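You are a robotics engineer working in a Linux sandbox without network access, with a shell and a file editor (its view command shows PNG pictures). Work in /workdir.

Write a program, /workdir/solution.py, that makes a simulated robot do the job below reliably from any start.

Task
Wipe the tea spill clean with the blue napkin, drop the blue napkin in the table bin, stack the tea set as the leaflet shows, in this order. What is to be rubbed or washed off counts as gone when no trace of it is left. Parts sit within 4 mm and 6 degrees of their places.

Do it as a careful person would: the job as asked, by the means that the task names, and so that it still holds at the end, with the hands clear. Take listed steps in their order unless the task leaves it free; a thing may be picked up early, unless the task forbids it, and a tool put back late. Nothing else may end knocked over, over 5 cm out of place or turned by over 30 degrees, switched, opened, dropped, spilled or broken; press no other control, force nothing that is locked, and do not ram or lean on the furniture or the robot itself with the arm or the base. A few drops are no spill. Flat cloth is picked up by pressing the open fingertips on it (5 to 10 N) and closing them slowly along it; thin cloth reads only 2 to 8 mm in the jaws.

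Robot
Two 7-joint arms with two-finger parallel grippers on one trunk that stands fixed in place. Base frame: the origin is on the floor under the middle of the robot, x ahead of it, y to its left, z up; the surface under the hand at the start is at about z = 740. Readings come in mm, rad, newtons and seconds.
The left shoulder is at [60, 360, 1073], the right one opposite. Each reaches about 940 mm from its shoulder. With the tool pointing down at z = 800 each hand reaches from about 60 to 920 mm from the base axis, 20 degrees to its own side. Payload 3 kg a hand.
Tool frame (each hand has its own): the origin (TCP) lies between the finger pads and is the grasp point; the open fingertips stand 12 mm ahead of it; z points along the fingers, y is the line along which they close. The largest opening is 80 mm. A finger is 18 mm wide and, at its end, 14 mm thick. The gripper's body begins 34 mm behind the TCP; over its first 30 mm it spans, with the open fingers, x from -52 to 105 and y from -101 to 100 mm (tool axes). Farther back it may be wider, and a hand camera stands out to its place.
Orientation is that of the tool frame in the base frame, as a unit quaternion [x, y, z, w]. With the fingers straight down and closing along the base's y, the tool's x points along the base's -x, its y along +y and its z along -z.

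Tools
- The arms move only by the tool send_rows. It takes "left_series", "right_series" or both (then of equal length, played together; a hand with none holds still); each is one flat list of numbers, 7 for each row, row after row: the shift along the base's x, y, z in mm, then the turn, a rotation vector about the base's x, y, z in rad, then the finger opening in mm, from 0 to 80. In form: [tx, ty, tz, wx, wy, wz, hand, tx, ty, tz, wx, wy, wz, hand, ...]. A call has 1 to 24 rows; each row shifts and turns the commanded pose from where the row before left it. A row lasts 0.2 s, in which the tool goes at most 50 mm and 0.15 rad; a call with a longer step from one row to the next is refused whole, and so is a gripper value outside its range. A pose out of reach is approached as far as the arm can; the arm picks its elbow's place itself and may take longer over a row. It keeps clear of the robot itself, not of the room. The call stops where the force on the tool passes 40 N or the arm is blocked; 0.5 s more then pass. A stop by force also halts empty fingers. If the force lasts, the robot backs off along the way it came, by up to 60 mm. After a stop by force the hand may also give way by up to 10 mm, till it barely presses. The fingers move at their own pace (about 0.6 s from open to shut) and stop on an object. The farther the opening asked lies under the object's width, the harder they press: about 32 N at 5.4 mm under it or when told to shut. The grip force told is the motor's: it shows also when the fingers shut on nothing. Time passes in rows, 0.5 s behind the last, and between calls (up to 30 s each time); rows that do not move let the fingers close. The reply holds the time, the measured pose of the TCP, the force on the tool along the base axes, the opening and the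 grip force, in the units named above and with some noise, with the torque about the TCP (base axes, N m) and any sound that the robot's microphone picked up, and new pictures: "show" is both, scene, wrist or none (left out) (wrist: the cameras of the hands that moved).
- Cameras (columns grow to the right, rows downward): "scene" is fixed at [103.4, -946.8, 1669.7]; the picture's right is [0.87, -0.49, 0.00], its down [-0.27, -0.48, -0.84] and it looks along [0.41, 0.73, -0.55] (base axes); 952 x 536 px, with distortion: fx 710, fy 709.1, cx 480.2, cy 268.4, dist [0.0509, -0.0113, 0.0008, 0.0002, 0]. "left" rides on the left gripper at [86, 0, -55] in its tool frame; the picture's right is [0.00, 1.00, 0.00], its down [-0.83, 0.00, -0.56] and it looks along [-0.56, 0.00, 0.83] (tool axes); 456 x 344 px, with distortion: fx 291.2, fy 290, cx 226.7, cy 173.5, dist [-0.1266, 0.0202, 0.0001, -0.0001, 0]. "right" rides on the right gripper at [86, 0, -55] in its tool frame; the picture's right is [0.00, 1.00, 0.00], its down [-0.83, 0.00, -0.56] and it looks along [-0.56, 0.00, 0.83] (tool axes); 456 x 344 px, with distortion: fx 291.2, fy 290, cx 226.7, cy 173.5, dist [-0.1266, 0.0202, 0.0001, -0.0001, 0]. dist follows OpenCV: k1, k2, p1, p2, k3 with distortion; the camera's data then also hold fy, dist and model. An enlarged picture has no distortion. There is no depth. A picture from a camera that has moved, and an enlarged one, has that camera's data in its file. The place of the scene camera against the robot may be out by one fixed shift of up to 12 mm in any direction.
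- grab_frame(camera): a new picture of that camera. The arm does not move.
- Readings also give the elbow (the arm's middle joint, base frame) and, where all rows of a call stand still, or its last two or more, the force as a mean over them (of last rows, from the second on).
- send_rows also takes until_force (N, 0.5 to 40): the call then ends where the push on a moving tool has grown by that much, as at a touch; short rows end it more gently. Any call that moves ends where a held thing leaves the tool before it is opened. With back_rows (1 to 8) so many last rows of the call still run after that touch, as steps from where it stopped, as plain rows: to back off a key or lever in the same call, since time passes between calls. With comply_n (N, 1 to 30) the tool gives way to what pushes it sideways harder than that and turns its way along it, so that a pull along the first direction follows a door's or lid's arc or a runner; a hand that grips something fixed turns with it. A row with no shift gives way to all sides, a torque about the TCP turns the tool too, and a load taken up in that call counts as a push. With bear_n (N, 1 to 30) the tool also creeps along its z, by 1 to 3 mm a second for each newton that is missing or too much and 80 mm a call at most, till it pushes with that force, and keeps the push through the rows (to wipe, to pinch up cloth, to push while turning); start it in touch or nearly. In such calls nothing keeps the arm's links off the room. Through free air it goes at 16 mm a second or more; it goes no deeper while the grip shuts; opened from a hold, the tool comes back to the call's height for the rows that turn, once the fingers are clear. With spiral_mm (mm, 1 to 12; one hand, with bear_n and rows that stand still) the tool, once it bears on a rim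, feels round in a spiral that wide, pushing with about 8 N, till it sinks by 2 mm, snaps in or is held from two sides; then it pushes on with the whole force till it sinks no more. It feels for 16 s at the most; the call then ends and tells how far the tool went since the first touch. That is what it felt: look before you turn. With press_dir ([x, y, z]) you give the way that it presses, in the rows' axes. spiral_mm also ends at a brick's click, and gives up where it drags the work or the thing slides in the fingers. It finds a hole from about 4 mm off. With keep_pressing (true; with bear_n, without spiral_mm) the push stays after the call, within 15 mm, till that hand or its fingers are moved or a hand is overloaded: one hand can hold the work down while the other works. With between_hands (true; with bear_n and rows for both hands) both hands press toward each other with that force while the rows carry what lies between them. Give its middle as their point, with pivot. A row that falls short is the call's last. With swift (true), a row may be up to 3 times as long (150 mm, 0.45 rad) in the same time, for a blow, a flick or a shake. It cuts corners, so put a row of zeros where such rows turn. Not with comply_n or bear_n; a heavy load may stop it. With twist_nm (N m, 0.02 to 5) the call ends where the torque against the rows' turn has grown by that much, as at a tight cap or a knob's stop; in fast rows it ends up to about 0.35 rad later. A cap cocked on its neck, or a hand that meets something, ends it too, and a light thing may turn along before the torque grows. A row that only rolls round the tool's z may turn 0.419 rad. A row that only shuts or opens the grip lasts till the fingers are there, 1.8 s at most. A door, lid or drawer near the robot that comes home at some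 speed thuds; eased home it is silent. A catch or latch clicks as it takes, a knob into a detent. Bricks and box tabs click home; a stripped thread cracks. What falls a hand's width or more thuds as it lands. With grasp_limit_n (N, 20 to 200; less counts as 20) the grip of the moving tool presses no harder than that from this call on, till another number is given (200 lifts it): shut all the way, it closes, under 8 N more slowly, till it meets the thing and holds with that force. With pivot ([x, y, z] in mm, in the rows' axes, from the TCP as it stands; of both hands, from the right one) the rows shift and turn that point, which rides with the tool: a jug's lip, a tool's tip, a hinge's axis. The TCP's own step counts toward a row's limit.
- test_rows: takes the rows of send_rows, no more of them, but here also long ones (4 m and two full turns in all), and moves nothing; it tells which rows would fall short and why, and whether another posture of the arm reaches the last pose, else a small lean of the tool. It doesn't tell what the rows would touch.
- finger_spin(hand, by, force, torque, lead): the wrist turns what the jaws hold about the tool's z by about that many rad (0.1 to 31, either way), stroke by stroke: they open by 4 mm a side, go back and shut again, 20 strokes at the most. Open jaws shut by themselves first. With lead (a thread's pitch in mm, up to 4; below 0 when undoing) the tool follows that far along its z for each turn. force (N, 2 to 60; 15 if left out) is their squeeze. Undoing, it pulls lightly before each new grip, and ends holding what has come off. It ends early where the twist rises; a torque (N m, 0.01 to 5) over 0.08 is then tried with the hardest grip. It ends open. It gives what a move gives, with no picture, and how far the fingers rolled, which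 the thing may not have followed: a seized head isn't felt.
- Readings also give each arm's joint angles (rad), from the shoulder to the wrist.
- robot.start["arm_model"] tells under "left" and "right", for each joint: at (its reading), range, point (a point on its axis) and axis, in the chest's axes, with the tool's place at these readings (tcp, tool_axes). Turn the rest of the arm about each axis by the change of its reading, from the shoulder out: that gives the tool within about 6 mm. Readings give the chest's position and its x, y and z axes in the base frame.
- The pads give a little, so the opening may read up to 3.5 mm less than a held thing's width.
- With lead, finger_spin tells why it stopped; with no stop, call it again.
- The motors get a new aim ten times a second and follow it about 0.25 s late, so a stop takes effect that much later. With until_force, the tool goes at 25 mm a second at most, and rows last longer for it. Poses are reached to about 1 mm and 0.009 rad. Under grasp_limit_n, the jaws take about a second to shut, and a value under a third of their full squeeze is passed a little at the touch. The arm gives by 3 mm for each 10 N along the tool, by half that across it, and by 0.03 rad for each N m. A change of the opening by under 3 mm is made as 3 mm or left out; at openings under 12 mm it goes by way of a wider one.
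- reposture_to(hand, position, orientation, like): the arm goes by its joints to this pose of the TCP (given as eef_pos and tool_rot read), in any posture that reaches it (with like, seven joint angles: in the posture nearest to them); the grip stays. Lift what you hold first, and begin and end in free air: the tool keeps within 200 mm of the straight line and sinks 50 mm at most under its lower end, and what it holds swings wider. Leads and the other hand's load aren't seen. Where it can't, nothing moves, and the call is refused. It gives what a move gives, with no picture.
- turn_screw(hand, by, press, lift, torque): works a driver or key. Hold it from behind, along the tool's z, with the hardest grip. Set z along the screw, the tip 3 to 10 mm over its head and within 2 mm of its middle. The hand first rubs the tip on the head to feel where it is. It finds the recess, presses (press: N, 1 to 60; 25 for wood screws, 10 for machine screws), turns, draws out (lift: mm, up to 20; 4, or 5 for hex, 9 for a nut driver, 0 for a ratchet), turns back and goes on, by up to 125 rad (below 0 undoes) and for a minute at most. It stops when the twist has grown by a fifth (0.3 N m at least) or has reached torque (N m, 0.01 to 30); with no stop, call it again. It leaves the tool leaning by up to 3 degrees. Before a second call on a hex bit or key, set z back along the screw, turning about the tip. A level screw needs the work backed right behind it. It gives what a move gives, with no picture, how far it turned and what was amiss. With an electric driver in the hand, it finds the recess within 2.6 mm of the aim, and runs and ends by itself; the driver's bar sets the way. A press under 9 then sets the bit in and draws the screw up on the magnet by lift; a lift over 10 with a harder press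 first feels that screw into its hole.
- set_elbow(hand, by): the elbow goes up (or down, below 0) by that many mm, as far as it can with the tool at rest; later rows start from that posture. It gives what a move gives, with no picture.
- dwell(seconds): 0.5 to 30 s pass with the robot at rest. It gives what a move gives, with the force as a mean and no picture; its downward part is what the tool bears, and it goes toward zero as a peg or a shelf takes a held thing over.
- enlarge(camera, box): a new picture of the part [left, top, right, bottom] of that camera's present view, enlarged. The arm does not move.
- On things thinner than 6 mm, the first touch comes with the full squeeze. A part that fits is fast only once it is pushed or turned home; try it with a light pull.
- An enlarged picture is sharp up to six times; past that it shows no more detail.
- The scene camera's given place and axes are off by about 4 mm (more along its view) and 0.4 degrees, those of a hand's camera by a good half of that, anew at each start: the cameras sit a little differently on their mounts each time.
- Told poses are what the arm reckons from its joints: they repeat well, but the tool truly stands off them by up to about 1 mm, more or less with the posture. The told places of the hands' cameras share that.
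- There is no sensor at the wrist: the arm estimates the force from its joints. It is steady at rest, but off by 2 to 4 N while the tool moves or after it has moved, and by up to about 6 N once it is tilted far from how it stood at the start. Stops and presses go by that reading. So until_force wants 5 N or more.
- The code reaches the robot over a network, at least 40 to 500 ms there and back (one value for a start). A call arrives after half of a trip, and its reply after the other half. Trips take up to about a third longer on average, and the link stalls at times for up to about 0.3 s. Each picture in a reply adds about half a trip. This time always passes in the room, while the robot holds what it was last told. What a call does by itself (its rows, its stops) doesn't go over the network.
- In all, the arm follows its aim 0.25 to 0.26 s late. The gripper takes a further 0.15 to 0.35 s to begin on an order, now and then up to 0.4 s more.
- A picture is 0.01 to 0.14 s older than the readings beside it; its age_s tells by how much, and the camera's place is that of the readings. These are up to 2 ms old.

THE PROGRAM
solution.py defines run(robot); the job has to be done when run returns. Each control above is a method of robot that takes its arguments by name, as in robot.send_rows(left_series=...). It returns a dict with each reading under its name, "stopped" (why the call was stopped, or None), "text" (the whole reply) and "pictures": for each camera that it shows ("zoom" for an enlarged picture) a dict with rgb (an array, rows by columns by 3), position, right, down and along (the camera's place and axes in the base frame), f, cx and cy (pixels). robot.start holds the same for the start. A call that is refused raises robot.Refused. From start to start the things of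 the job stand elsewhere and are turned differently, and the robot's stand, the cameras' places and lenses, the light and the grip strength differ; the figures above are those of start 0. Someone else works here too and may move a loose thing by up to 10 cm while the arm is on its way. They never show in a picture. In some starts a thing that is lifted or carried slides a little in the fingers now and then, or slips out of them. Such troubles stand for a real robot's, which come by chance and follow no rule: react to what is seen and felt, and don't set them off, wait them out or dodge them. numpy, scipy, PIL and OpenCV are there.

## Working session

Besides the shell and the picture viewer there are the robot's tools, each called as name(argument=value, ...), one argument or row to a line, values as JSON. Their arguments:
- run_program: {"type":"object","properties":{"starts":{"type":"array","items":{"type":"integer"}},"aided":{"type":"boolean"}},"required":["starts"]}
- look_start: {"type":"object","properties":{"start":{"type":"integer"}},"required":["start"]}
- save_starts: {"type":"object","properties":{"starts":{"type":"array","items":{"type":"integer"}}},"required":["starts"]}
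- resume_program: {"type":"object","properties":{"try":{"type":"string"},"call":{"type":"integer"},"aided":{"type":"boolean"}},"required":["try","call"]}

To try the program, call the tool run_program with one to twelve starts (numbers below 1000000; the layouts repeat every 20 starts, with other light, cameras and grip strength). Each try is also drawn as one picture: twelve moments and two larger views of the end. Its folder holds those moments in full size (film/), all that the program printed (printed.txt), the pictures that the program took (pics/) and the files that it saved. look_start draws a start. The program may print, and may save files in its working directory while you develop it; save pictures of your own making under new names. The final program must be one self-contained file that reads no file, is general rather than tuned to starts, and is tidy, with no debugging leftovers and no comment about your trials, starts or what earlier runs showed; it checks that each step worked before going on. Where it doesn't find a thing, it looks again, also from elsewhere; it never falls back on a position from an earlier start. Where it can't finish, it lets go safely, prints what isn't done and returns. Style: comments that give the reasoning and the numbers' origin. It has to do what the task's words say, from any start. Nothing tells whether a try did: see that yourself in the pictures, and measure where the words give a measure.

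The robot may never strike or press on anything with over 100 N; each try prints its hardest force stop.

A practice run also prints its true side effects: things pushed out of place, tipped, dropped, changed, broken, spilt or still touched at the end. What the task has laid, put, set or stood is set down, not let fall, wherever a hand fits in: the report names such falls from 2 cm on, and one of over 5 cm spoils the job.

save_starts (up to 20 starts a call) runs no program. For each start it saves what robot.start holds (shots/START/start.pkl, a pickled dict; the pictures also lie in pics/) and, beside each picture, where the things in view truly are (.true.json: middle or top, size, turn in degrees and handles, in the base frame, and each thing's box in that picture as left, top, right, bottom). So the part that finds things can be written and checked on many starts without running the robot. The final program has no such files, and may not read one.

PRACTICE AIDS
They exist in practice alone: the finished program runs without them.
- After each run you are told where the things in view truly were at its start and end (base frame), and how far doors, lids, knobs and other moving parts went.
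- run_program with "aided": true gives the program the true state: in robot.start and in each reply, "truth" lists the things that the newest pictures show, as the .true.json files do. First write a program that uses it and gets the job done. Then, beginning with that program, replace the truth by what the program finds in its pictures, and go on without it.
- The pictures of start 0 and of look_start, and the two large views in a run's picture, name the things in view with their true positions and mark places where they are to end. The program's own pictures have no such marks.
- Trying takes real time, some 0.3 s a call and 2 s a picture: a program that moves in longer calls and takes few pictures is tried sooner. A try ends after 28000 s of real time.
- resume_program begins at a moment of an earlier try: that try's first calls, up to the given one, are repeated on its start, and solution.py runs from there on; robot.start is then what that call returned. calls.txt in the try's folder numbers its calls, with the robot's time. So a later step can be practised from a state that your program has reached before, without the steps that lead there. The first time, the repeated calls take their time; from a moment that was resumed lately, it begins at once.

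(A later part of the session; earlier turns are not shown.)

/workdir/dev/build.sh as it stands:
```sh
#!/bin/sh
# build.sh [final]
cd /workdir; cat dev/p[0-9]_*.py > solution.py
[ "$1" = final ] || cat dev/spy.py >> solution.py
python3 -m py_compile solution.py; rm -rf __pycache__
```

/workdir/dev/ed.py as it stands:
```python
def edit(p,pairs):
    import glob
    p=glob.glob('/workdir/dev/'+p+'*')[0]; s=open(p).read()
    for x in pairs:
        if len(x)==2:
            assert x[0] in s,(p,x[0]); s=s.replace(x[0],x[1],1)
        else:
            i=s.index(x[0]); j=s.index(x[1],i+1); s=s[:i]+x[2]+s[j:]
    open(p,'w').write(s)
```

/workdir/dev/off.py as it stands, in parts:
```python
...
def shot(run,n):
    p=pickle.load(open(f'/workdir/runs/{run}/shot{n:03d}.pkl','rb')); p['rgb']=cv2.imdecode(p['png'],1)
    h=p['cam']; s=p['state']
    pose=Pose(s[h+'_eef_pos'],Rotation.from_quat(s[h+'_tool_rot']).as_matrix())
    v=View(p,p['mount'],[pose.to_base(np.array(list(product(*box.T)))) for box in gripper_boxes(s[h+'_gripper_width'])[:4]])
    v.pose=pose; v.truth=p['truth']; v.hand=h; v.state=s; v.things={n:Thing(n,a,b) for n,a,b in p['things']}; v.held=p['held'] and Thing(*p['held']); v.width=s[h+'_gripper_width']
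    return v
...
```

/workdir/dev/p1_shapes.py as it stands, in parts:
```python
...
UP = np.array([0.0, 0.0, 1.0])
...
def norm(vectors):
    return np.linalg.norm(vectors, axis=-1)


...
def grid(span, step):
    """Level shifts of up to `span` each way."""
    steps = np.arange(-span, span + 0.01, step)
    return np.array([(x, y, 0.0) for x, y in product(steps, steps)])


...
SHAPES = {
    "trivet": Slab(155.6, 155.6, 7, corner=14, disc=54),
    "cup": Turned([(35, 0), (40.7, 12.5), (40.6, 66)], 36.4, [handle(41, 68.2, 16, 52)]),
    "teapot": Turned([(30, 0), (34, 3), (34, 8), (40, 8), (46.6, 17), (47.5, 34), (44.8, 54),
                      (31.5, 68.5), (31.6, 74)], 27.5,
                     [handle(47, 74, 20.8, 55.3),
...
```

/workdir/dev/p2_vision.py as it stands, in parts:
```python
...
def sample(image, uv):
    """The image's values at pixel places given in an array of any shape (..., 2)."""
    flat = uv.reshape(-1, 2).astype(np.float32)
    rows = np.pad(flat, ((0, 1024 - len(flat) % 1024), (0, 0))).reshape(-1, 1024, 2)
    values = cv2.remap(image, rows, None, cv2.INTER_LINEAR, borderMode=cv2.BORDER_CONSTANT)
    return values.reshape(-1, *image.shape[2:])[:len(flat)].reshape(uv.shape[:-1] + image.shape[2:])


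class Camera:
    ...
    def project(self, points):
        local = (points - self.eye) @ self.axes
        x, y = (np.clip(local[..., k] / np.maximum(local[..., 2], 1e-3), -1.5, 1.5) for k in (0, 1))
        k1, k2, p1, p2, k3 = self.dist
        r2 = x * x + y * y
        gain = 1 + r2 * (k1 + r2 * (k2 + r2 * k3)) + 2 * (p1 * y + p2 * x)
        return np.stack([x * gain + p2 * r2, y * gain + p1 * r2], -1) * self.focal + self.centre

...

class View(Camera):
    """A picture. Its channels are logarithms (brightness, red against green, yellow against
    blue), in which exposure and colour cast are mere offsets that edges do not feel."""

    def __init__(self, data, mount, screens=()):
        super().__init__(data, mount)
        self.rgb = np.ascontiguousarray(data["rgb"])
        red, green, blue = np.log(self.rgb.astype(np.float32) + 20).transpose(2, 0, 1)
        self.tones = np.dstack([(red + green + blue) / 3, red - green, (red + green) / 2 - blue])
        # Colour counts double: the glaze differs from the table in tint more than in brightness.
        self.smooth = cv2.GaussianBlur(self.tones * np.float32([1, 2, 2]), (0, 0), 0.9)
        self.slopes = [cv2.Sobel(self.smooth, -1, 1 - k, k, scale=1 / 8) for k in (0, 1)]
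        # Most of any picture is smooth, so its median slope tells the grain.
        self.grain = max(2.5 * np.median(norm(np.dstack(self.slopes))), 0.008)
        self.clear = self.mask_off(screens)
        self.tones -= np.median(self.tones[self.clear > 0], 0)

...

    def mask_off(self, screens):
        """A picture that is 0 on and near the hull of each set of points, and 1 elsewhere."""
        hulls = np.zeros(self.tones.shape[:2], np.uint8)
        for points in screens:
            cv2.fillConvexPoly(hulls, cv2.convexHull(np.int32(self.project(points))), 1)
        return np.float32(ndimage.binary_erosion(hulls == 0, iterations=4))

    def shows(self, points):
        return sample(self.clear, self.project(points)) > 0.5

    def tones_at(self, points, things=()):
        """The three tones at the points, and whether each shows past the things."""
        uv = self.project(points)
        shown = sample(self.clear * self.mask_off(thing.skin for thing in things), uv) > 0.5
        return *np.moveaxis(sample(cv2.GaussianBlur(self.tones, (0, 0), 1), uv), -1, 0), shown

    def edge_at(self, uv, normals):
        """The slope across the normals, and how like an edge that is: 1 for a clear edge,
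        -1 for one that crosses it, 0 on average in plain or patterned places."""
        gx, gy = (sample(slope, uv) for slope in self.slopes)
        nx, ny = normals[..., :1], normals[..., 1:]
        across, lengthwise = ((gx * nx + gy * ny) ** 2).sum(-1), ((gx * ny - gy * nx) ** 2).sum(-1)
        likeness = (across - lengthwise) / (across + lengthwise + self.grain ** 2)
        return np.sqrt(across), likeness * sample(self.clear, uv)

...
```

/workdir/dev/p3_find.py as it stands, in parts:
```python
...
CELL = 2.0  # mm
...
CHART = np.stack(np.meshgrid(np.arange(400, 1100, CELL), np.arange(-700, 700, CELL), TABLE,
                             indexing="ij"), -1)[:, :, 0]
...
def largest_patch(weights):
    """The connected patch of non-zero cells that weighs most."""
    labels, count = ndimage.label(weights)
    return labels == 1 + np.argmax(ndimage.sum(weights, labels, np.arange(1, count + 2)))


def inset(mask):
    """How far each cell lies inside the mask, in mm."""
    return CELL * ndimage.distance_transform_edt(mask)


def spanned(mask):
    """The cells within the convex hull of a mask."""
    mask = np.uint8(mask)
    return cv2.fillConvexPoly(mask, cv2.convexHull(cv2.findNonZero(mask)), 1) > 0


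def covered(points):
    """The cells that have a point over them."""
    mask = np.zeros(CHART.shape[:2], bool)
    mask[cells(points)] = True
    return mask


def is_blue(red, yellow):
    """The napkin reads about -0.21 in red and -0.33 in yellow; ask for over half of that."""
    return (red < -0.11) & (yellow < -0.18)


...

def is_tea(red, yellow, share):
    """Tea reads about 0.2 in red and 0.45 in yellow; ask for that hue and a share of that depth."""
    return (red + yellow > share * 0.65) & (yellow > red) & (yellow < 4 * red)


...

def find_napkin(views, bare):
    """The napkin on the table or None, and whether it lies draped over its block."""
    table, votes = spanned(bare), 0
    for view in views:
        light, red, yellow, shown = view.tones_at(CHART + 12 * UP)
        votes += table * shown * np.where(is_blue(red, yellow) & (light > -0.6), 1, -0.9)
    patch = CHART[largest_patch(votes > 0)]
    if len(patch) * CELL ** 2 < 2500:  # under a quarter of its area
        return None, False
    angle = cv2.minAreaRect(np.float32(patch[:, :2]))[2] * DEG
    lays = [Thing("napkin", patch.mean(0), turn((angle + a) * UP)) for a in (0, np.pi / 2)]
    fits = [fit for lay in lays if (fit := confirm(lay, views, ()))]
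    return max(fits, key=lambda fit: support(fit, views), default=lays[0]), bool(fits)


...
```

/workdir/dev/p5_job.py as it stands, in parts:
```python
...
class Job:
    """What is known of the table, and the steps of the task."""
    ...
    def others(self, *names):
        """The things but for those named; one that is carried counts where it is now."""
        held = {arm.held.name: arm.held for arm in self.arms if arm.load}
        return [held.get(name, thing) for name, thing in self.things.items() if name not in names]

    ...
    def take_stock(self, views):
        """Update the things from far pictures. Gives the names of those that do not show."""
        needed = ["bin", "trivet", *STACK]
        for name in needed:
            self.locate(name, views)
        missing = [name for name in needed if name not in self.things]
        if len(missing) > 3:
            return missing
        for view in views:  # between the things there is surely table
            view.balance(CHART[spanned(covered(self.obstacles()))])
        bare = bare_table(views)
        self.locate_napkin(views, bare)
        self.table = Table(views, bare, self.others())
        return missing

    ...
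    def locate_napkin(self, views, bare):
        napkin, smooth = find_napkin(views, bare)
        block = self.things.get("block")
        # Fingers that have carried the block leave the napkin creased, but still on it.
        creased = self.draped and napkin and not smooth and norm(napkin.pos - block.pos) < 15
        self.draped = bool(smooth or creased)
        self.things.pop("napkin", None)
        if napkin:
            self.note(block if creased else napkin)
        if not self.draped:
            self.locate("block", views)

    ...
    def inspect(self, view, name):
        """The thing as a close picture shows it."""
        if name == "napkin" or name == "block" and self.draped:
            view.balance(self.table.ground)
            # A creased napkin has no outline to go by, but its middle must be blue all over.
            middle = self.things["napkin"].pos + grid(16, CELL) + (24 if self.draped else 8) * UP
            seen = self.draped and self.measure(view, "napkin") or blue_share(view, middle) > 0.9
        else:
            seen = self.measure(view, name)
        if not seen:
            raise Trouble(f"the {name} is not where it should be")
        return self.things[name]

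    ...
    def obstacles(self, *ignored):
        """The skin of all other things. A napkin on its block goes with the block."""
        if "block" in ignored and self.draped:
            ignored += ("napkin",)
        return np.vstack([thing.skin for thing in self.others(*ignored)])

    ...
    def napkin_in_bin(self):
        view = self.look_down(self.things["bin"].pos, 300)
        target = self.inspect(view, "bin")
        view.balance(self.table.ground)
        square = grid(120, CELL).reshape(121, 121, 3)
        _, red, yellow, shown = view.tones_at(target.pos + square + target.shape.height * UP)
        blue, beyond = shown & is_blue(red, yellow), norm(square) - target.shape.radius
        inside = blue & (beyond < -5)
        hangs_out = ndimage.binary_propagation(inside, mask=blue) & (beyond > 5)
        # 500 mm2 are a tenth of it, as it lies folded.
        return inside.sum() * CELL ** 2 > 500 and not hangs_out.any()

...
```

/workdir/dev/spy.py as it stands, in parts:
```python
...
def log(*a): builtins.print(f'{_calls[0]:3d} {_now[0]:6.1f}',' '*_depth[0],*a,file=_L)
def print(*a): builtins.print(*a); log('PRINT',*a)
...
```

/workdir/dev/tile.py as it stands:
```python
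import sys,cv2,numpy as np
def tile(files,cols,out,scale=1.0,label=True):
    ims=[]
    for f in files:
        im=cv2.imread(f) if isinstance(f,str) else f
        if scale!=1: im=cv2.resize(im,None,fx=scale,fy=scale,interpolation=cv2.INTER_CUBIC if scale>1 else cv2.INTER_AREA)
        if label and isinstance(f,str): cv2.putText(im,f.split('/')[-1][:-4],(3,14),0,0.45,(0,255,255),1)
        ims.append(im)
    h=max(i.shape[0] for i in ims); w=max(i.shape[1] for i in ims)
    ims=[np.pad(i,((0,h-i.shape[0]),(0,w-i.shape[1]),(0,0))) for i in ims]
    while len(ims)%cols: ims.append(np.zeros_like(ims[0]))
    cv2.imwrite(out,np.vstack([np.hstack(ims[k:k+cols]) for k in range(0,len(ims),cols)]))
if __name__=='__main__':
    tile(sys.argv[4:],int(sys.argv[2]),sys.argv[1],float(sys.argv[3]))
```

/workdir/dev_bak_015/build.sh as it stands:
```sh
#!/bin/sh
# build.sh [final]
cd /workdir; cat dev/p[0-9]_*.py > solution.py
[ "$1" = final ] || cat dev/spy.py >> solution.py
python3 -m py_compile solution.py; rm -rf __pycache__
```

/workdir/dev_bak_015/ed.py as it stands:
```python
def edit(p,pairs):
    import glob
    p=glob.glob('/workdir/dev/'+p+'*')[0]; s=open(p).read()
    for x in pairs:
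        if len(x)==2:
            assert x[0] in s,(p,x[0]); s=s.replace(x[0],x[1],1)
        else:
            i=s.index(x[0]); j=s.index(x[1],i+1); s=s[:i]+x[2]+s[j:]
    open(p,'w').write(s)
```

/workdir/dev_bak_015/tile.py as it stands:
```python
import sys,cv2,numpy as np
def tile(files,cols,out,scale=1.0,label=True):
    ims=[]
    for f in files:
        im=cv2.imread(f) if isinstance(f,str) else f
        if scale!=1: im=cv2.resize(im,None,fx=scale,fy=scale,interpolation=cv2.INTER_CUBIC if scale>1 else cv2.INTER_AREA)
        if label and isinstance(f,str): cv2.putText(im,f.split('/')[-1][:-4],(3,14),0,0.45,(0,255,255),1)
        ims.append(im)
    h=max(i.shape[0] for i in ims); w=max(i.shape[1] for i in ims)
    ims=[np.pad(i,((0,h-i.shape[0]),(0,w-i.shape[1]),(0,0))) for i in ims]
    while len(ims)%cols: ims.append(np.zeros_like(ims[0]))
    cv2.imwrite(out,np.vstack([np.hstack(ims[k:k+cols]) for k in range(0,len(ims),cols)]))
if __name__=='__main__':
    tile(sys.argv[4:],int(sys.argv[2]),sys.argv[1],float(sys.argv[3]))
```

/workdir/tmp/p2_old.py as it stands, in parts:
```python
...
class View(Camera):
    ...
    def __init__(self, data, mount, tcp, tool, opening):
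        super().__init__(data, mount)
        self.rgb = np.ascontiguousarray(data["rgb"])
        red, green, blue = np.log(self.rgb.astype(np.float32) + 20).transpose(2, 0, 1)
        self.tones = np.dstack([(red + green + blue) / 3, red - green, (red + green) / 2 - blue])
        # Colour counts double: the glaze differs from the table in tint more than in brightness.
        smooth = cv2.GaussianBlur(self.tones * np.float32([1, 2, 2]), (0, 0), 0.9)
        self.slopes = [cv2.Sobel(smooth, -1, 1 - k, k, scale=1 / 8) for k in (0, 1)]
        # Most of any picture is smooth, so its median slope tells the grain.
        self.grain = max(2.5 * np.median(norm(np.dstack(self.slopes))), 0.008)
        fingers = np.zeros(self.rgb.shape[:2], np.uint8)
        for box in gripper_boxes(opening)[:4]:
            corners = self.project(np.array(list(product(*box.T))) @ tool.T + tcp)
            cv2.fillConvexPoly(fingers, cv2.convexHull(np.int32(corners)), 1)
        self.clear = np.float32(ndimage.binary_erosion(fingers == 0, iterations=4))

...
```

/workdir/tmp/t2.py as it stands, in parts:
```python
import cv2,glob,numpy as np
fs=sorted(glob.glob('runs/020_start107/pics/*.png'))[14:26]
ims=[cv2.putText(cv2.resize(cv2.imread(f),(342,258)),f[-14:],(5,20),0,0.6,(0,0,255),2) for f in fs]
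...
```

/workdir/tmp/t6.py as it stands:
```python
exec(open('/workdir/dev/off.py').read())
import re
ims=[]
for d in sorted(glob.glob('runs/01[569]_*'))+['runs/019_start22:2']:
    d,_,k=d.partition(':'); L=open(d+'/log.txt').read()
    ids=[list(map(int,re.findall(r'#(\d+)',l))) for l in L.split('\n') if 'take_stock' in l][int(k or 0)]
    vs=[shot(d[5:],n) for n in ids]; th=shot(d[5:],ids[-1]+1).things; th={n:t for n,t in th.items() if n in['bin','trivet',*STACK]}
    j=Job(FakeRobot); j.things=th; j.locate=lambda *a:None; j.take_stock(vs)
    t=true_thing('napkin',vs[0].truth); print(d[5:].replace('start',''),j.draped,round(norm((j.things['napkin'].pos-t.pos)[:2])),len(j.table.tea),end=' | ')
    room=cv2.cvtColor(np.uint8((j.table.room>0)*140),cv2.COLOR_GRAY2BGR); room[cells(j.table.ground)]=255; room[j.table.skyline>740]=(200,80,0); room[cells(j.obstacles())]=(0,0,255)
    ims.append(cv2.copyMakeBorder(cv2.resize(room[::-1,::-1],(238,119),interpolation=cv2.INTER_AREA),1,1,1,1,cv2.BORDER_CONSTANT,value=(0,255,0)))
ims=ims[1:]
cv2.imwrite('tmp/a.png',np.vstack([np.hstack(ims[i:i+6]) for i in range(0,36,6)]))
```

View /workdir/tmp/a.png

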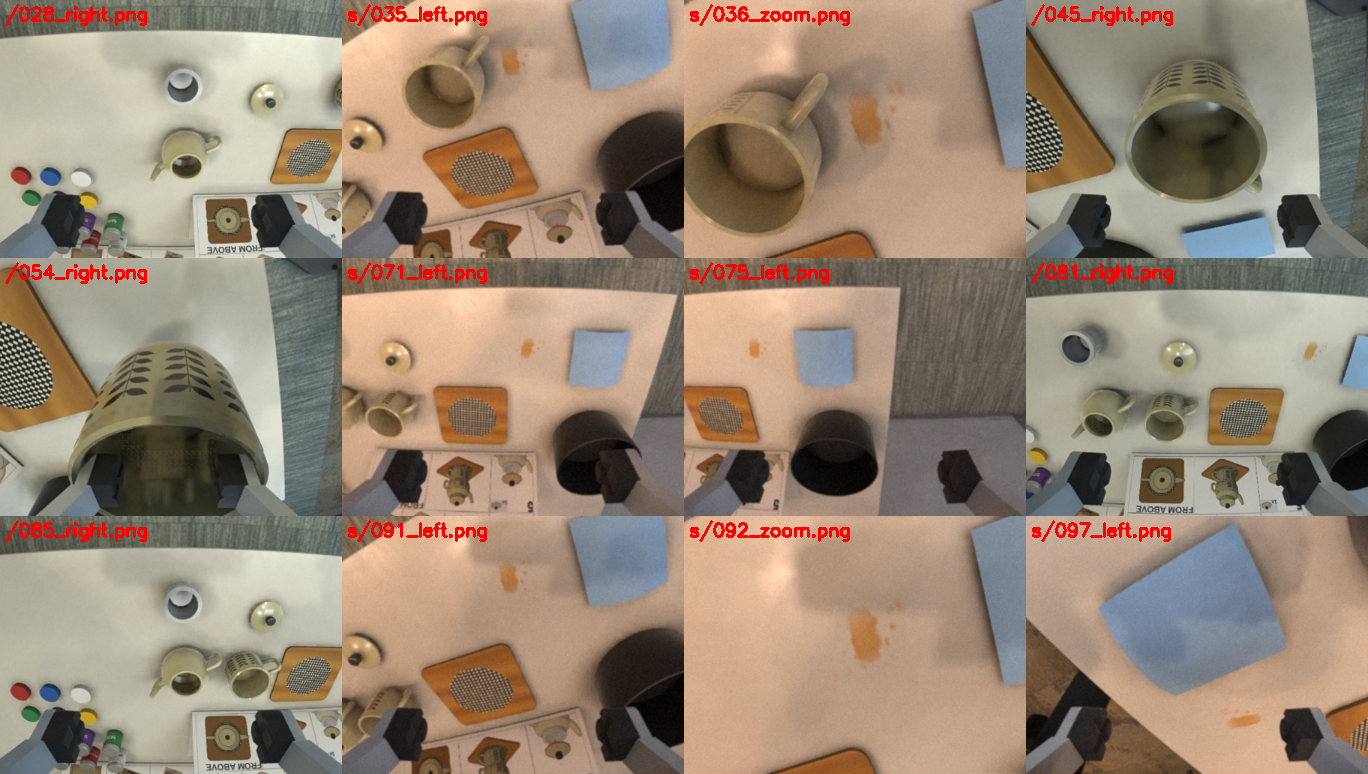

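```bash
cd /workdir && cat > tmp/e1.py <<'E'
exec(open('dev/ed.py').read())
edit('p2',[
('''class View(Camera):''','''        self.slopes =''','''def tones_of(rgb):
    """Brightness, red against green and yellow against blue. They are logarithms, so that edges
    feel neither exposure nor colour cast; 20 levels are added to quieten the grain in the dark."""
    red, green, blue = np.log(np.float32(rgb) + 20).transpose(2, 0, 1)
    return np.dstack([(red + green + blue) / 3, red - green, (red + green) / 2 - blue])


class View(Camera):
    """A picture. `screens` are sets of points whose hulls hide part of it."""

    def __init__(self, data, mount, screens=()):
        super().__init__(data, mount)
        self.rgb = np.ascontiguousarray(data["rgb"])
        # Colour counts double: the glaze differs from the table in tint more than in brightness.
        self.smooth = cv2.GaussianBlur(tones_of(self.rgb) * np.float32([1, 2, 2]), (0, 0), 0.9)
'''),
('''        self.tones -= np.median(self.tones[self.clear''','''    def mask_off''','''        self.white = np.median(self.rgb[self.clear > 0], 0)  # the table top's colour

    def balance(self, ground):
        """Take the table top's colour at these points, as the picture may be half floor."""
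        ground = ground[self.shows(ground)]
        if len(ground) > 1000:
            self.white = np.median(sample(self.rgb, self.project(ground)), 0)

'''),
('self.tones.shape[:2]','self.rgb.shape[:2]'),
('''        """The three tones at the points, and whether''','''    def edge_at''',
'''        """The tones at the points against the table's, and whether each shows past the things."""
        uv, grey = self.project(points), np.full((1, 1, 3), self.white.mean())
        tones = cv2.GaussianBlur(tones_of(self.rgb * grey / self.white) - tones_of(grey), (0, 0), 1)
        shown = sample(self.clear * self.mask_off(thing.skin for thing in things), uv) > 0.5
        return *np.moveaxis(sample(tones, uv), -1, 0), shown

'''),
])
E
python3 tmp/e1.py; cat >> dev/off.py <<'E'
import json
def pic(run,name):
    f=f'/workdir/runs/{run}/pics/{name}'; d=json.load(open(f+'.json')); d['rgb']=cv2.imread(f+'.png')[...,::-1]
    return View(d,np.zeros(6))
E
cat > tmp/t4.py <<'E'
exec(open('/workdir/dev/off.py').read())
import re
np.set_printoptions(precision=2)
sq=grid(82,2); sq=sq[norm(sq)<82]; A=[];N=[];T=[]
def st(v,p):
    l,r,y,s=v.tones_at(p+sq+100*UP); b=s&is_blue(r,y); return np.r_[b.sum()*4,(b&(l>-1.1)).sum()*4,np.percentile(l[b],[10,50]) if b.any() else (0,0),np.median(r[b]) if b.any() else 0,np.median(y[b]) if b.any() else 0,np.percentile(l[s&~b],[50,90])]
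for d in sorted(glob.glob('runs/01[569]_*')):
    L=open(d+'/log.txt').read()
    for m in re.finditer(r'napkin_in_bin.*?measure #(\d+) bin',L,re.S):
        v=shot(d[5:],int(m[1])); g=CHART[spanned(covered(np.vstack([t.skin for t in v.things.values()])))]; g=g[np.all([norm(g-t.pos)>t.shape.radius+25 for t in v.things.values()],0)]
        v.balance(g); A.append(st(v,v.things['bin'].pos))
    for n in (2,3,6):
        v=shot(d[5:],n); th=shot(d[5:],8).things; v.balance(CHART[spanned(covered(np.vstack([t.skin for t in th.values()])))])
        l,r,y,s=v.tones_at(th['napkin'].pos+grid(35,2)+20*UP)
        if s.mean()>.5: N.append(np.r_[np.percentile(l[s],5),np.percentile(r[s],[50,95]),np.percentile(y[s],[50,95])])
A=np.array(A); print(A[np.argsort(A[:,0])[[0,1,2,3,4,5,-2,-1]]]); print(np.percentile(A[A[:,0]>500],[0,50,100],axis=0))
print(np.percentile(N,[0,5,50,95,100],axis=0))
v=pic('020_start107','176_left'); print(st(v,np.array([855,280,740.]))); v.balance(np.array([680,200,740.])+grid(80,2)); print(st(v,np.array([855,280,740.])))
v=pic('020_start107','071_left'); v.balance(np.array([680,200,740.])+grid(80,2)); print([np.median(x) for x in v.tones_at(np.array([645,265,760.])+grid(35,2))])
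E
python3 tmp/t4.py
```

```text
[[ 124.     76.     -1.22   -0.82   -0.16   -0.22   -1.29   -0.81]
 [ 156.     92.     -1.32   -1.03   -0.17   -0.34   -1.38   -0.9 ]
 [2248.   1920.     -1.52   -0.45   -0.23   -0.38   -1.67   -1.31]
 [2432.   2328.     -0.88   -0.42   -0.23   -0.37   -1.71   -1.37]
 [2560.   2560.     -0.37   -0.16   -0.19   -0.22   -1.42   -0.99]
 [2660.   2644.     -0.4    -0.22   -0.17   -0.22   -1.38   -0.91]
 [6112.   2176.     -1.67   -1.54   -0.13   -0.23   -1.74   -1.38]
 [6480.   2952.     -1.61   -1.46   -0.14   -0.23   -1.65   -1.28]]
[[2248.   1920.     -1.72   -1.54   -0.24   -0.4    -1.78   -1.38]
 [3860.   2944.     -1.54   -0.46   -0.22   -0.35   -1.65   -1.28]
 [6480.   3912.     -0.23   -0.08   -0.13   -0.2    -1.36   -0.91]]
[[-0.05 -0.36 -0.35 -0.56 -0.53]
 [-0.02 -0.26 -0.24 -0.42 -0.39]
 [ 0.05 -0.21 -0.19 -0.36 -0.33]
 [ 0.24 -0.16 -0.15 -0.32 -0.29]
 [ 0.33 -0.12 -0.11 -0.31 -0.27]]
[ 0.    0.    0.    0.    0.    0.   -1.39 -0.88]
[ 0.    0.    0.    0.    0.    0.   -1.85 -1.35]
[np.float32(-0.040990558), np.float32(-0.23729907), np.float32(-0.3257568), np.float64(1.0)]
```

```bash
cd /workdir && cat > tmp/e1.py <<'E'
exec(open('dev/ed.py').read())
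edit('p3',[
('''def is_blue(''','''def is_tea(''','''def blue_at(view, points):
    """1 where a point looks like the napkin, -1 where it doesn't, 0 where it is out of view.

    The napkin reads about -0.2 in red and -0.35 in yellow; ask for half of that. In the bin's
    shade its brightness falls to -0.5, that of the black bin to -1.5.
    """
    light, red, yellow, shown = view.tones_at(points)
    return shown * np.where((red < -0.06) & (red + yellow < -0.28) & (light > -1), 1, -1)


def blue_share(view, points):
    votes = blue_at(view, points)
    return (votes > 0).sum() / max(np.count_nonzero(votes), 1)


'''),
('''def find_napkin(views, bare):''','''    if len(patch) * CELL''','''def find_napkin(views, region):
    """The napkin in that part of the chart or None, and whether it lies smooth over its block."""
    votes = sum(blue_at(view, CHART + 12 * UP) for view in views)
    patch = CHART[largest_patch(region * np.maximum(votes, 0))]
'''),
('''< 2500:  # under a quarter of its area''','''< 1500:  # crumpled, it still covers twice that'''),
])
edit('p5',[
('''        _, red, yellow, shown = view.tones_at(target.pos + square + target.shape.height * UP)
        blue, beyond = shown & is_blue(red, yellow), norm(square) - target.shape.radius
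''','''        blue = blue_at(view, target.pos + square + target.shape.height * UP) > 0
        beyond = norm(square) - target.shape.radius
'''),
('''        napkin, smooth = find_napkin(views, bare)
''','''        region = spanned(bare)
        if "bin" in self.things:
            region &= norm(CHART - self.things["bin"].pos) > SHAPES["bin"].radius
        napkin, smooth = find_napkin(views, region)
'''),
])
E
python3 tmp/e1.py && dev/build.sh && python3 tmp/t6.py; cat > tmp/t4.py <<'E'
exec(open('/workdir/dev/off.py').read())
import re,types
for d in sorted(glob.glob('runs/01[569]_*')):
    L=open(d+'/log.txt').read()
    for m in re.finditer(r'napkin_in_bin.*?measure #(\d+) bin',L,re.S):
        v=shot(d[5:],int(m[1])); j=Job(FakeRobot); j.things=v.things; j.look_down=lambda *a:v
        g=CHART[spanned(covered(j.obstacles()))]; j.table=types.SimpleNamespace(ground=g[np.all([norm(g-t.pos)>t.shape.radius+25 for t in v.things.values()],0)])
        r=j.napkin_in_bin(); t=j.things['bin']; sq=grid(82,2); sq=sq[norm(sq)<82]
        print(d[14:],int(r),round(blue_share(v,t.pos+sq+100*UP)*len(sq)*4),end=' | ')
E
echo; python3 tmp/t4.py
```

```text
015_10 False 893 0 | 015_11 True 3 123 | 015_12 True 1 0 | 015_13 False 48 0 | 015_14 False 800 0 | 015_15 False 23 0 | 015_16 True 2 131 | 015_17 False 806 0 | 015_18 True 1 99 | 015_19 True 0 141 | 015_8 True 1 0 | 015_9 True 1 0 | 016_0 True 2 99 | 016_1 True 1 110 | 016_11 True 2 124 | 016_13 False 50 0 | 016_14 False 800 0 | 016_16 True 2 131 | 016_19 True 1 145 | 016_2 True 0 0 | 016_3 True 2 0 | 016_4 True 1 105 | 016_5 True 0 92 | 016_8 True 1 0 | 019_22 True 1 0 | 019_26 True 1 0 | 019_27 True 1 0 | 019_28 True 1 0 | 019_29 True 2 0 | 019_30 False 892 0 | 019_32 True 2 0 | 019_33 False 48 0 | 019_34 False 18 0 | 019_35 False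 61 0 | 019_37 False 804 0 | 019_38 True 1 112 | 019_22 False 145 0 | 
10 1 4236 | 11 1 2152 | 12 1 4008 | 14 1 4024 | 15 1 2924 | 17 1 3696 | 18 1 2456 | 8 1 3265 | 9 1 2216 | 0 1 3004 | 1 1 3052 | 11 1 2044 | 14 0 28 | 14 0 64 | 16 1 2928 | 19 1 2288 | 2 1 1896 | 3 1 2620 | 4 1 2408 | 5 1 2636 | 8 1 2857 | 22 1 2872 | 26 1 3048 | 27 1 2988 | 28 1 3191 | 29 1 2492 | 30 1 3852 | 32 1 4096 | 33 1 2708 | 34 1 2748 | 35 1 3112 | 37 1 3596 | 38 1 2104 | 
```

View /workdir/runs/020_start102/film.png

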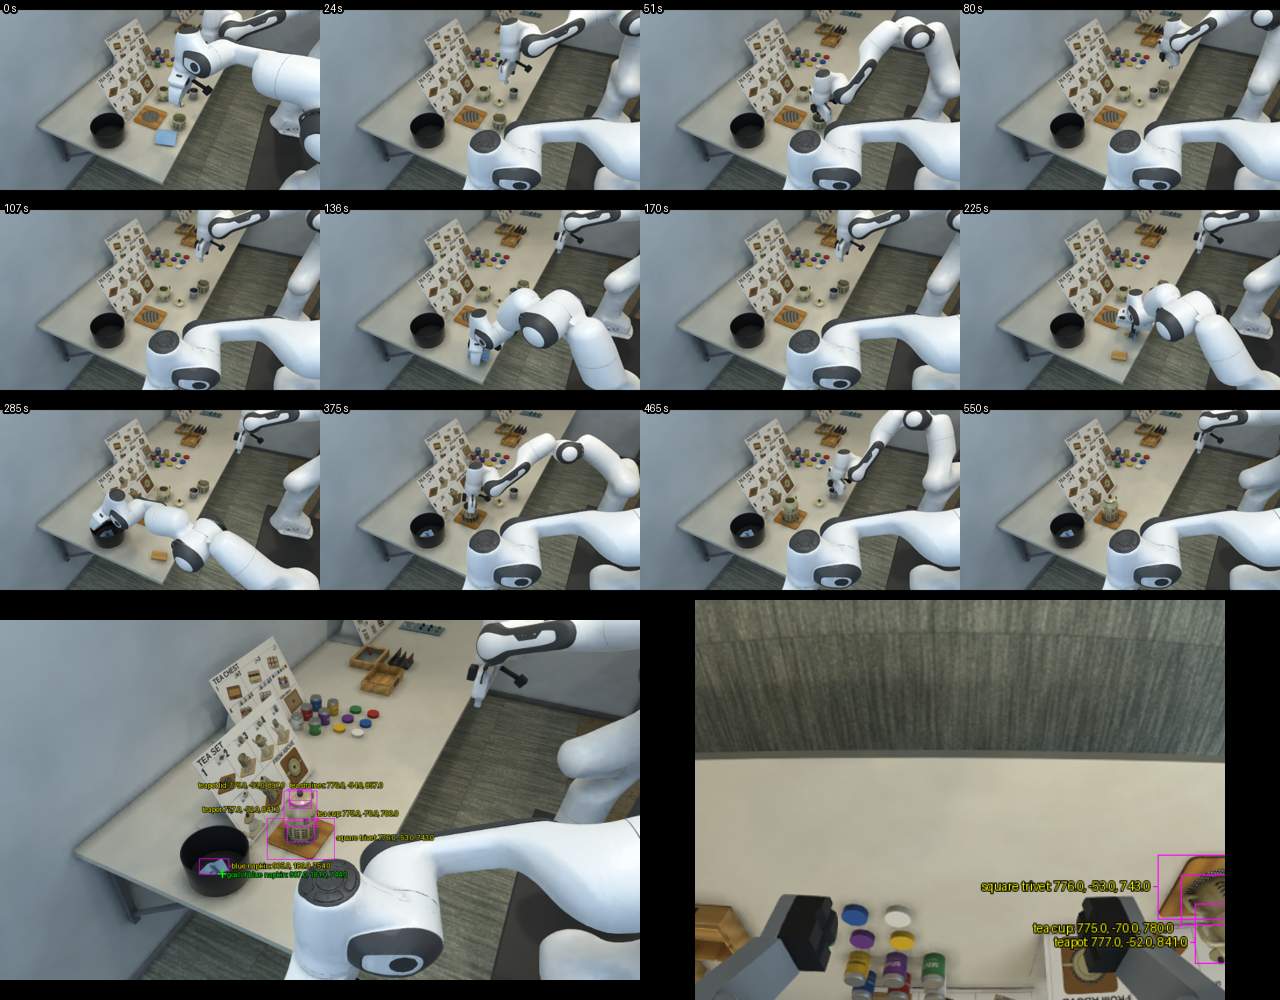

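```bash
cd /workdir && cat > tmp/e1.py <<'E'
exec(open('dev/ed.py').read())
edit('p2',[
('''    def balance(self, ground):''','''    def balance(self, ground, things):'''),
('ground[self.shows(ground)]','ground[self.shows(ground, things)]'),
('''    def shows(self, points):
        return sample(self.clear, self.project(points)) > 0.5
''','''    def shows(self, points, things=()):
        """Whether each point is in the picture and clear of the things' outlines."""
        clear = self.clear * self.mask_off(thing.skin for thing in things) if things else self.clear
        return sample(clear, self.project(points)) > 0.5
'''),
('''        shown = sample(self.clear * self.mask_off(thing.skin for thing in things), uv) > 0.5
        return *np.moveaxis(sample(tones, uv), -1, 0), shown
''','''        return *np.moveaxis(sample(tones, uv), -1, 0), self.shows(points, things)
'''),
])
edit('p5',[
('''        for view in views:  # between the things there is surely table
            view.balance(CHART[spanned(covered(self.obstacles()))])
''','''        ground = CHART[inset(~spanned(covered(self.obstacles()))) < 40]  # round the things is table
        for view in views:
            view.balance(ground, self.others())
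'''),
('view.balance(self.table.ground)\n','view.balance(self.table.ground, self.others())\n'),
('view.balance(self.table.ground)\n','view.balance(self.table.ground, self.others())\n'),
])
E
python3 tmp/e1.py && dev/build.sh && python3 tmp/t6.py; python3 - <<'E'
exec(open('/workdir/dev/off.py').read())
for r in('015_start10','015_start13'):
    vs=[shot(r,n) for n in (2,3,6,7)]; print([v.white for v in vs]); j=Job(FakeRobot); j.take_stock(vs); print([v.white for v in vs])
E
```

```text
015_10 True 2 116 | 015_11 True 3 118 | 015_12 True 1 0 | 015_13 True 2 0 | 015_14 True 2 19 | 015_15 True 1 131 | 015_16 True 2 120 | 015_17 True 1 0 | 015_18 True 1 130 | 015_19 True 0 137 | 015_8 True 1 0 | 015_9 True 1 117 | 016_0 True 2 129 | 016_1 True 1 126 | 016_11 True 2 119 | 016_13 True 2 0 | 016_14 True 2 24 | 016_16 True 2 123 | 016_19 True 1 142 | 016_2 True 0 0 | 016_3 True 2 0 | 016_4 True 1 130 | 016_5 True 0 127 | 016_8 True 1 0 | 019_22 True 1 0 | 019_26 True 1 120 | 019_27 True 1 123 | 019_28 True 1 0 | 019_29 True 2 114 | 019_30 True 1 127 | 019_32 True 2 0 | 019_33 True 1 0 | 019_34 True 1 24 | 019_35 True 1 134 | 019_37 True 1 0 | 019_38 True 1 128 | 019_22 False 2 136 | [array([158., 189., 191.]), array([131., 157., 176.]), array([173., 172., 158.]), array([182., 182., 166.])]
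[array([175., 204., 205.]), array([181., 210., 212.]), array([187., 187., 173.]), array([193., 193., 177.])]
[array([131., 139., 133.]), array([ 99., 110., 108.]), array([148., 153., 141.]), array([165., 166., 152.])]
[array([170., 169., 157.]), array([149., 162., 153.]), array([158., 159., 148.]), array([173., 174., 160.])]
```

```bash
cd /workdir && cat dev/build.sh && wc -l dev/p[1-5]_*.py
```

```text
#!/bin/sh
# build.sh [final]
cd /workdir; cat dev/p[0-9]_*.py > solution.py
[ "$1" = final ] || cat dev/spy.py >> solution.py
python3 -m py_compile solution.py; rm -rf __pycache__
  294 dev/p1_shapes.py
  224 dev/p2_vision.py
  177 dev/p3_find.py
  154 dev/p4_arm.py
  698 dev/p5_job.py
 1547 total
```

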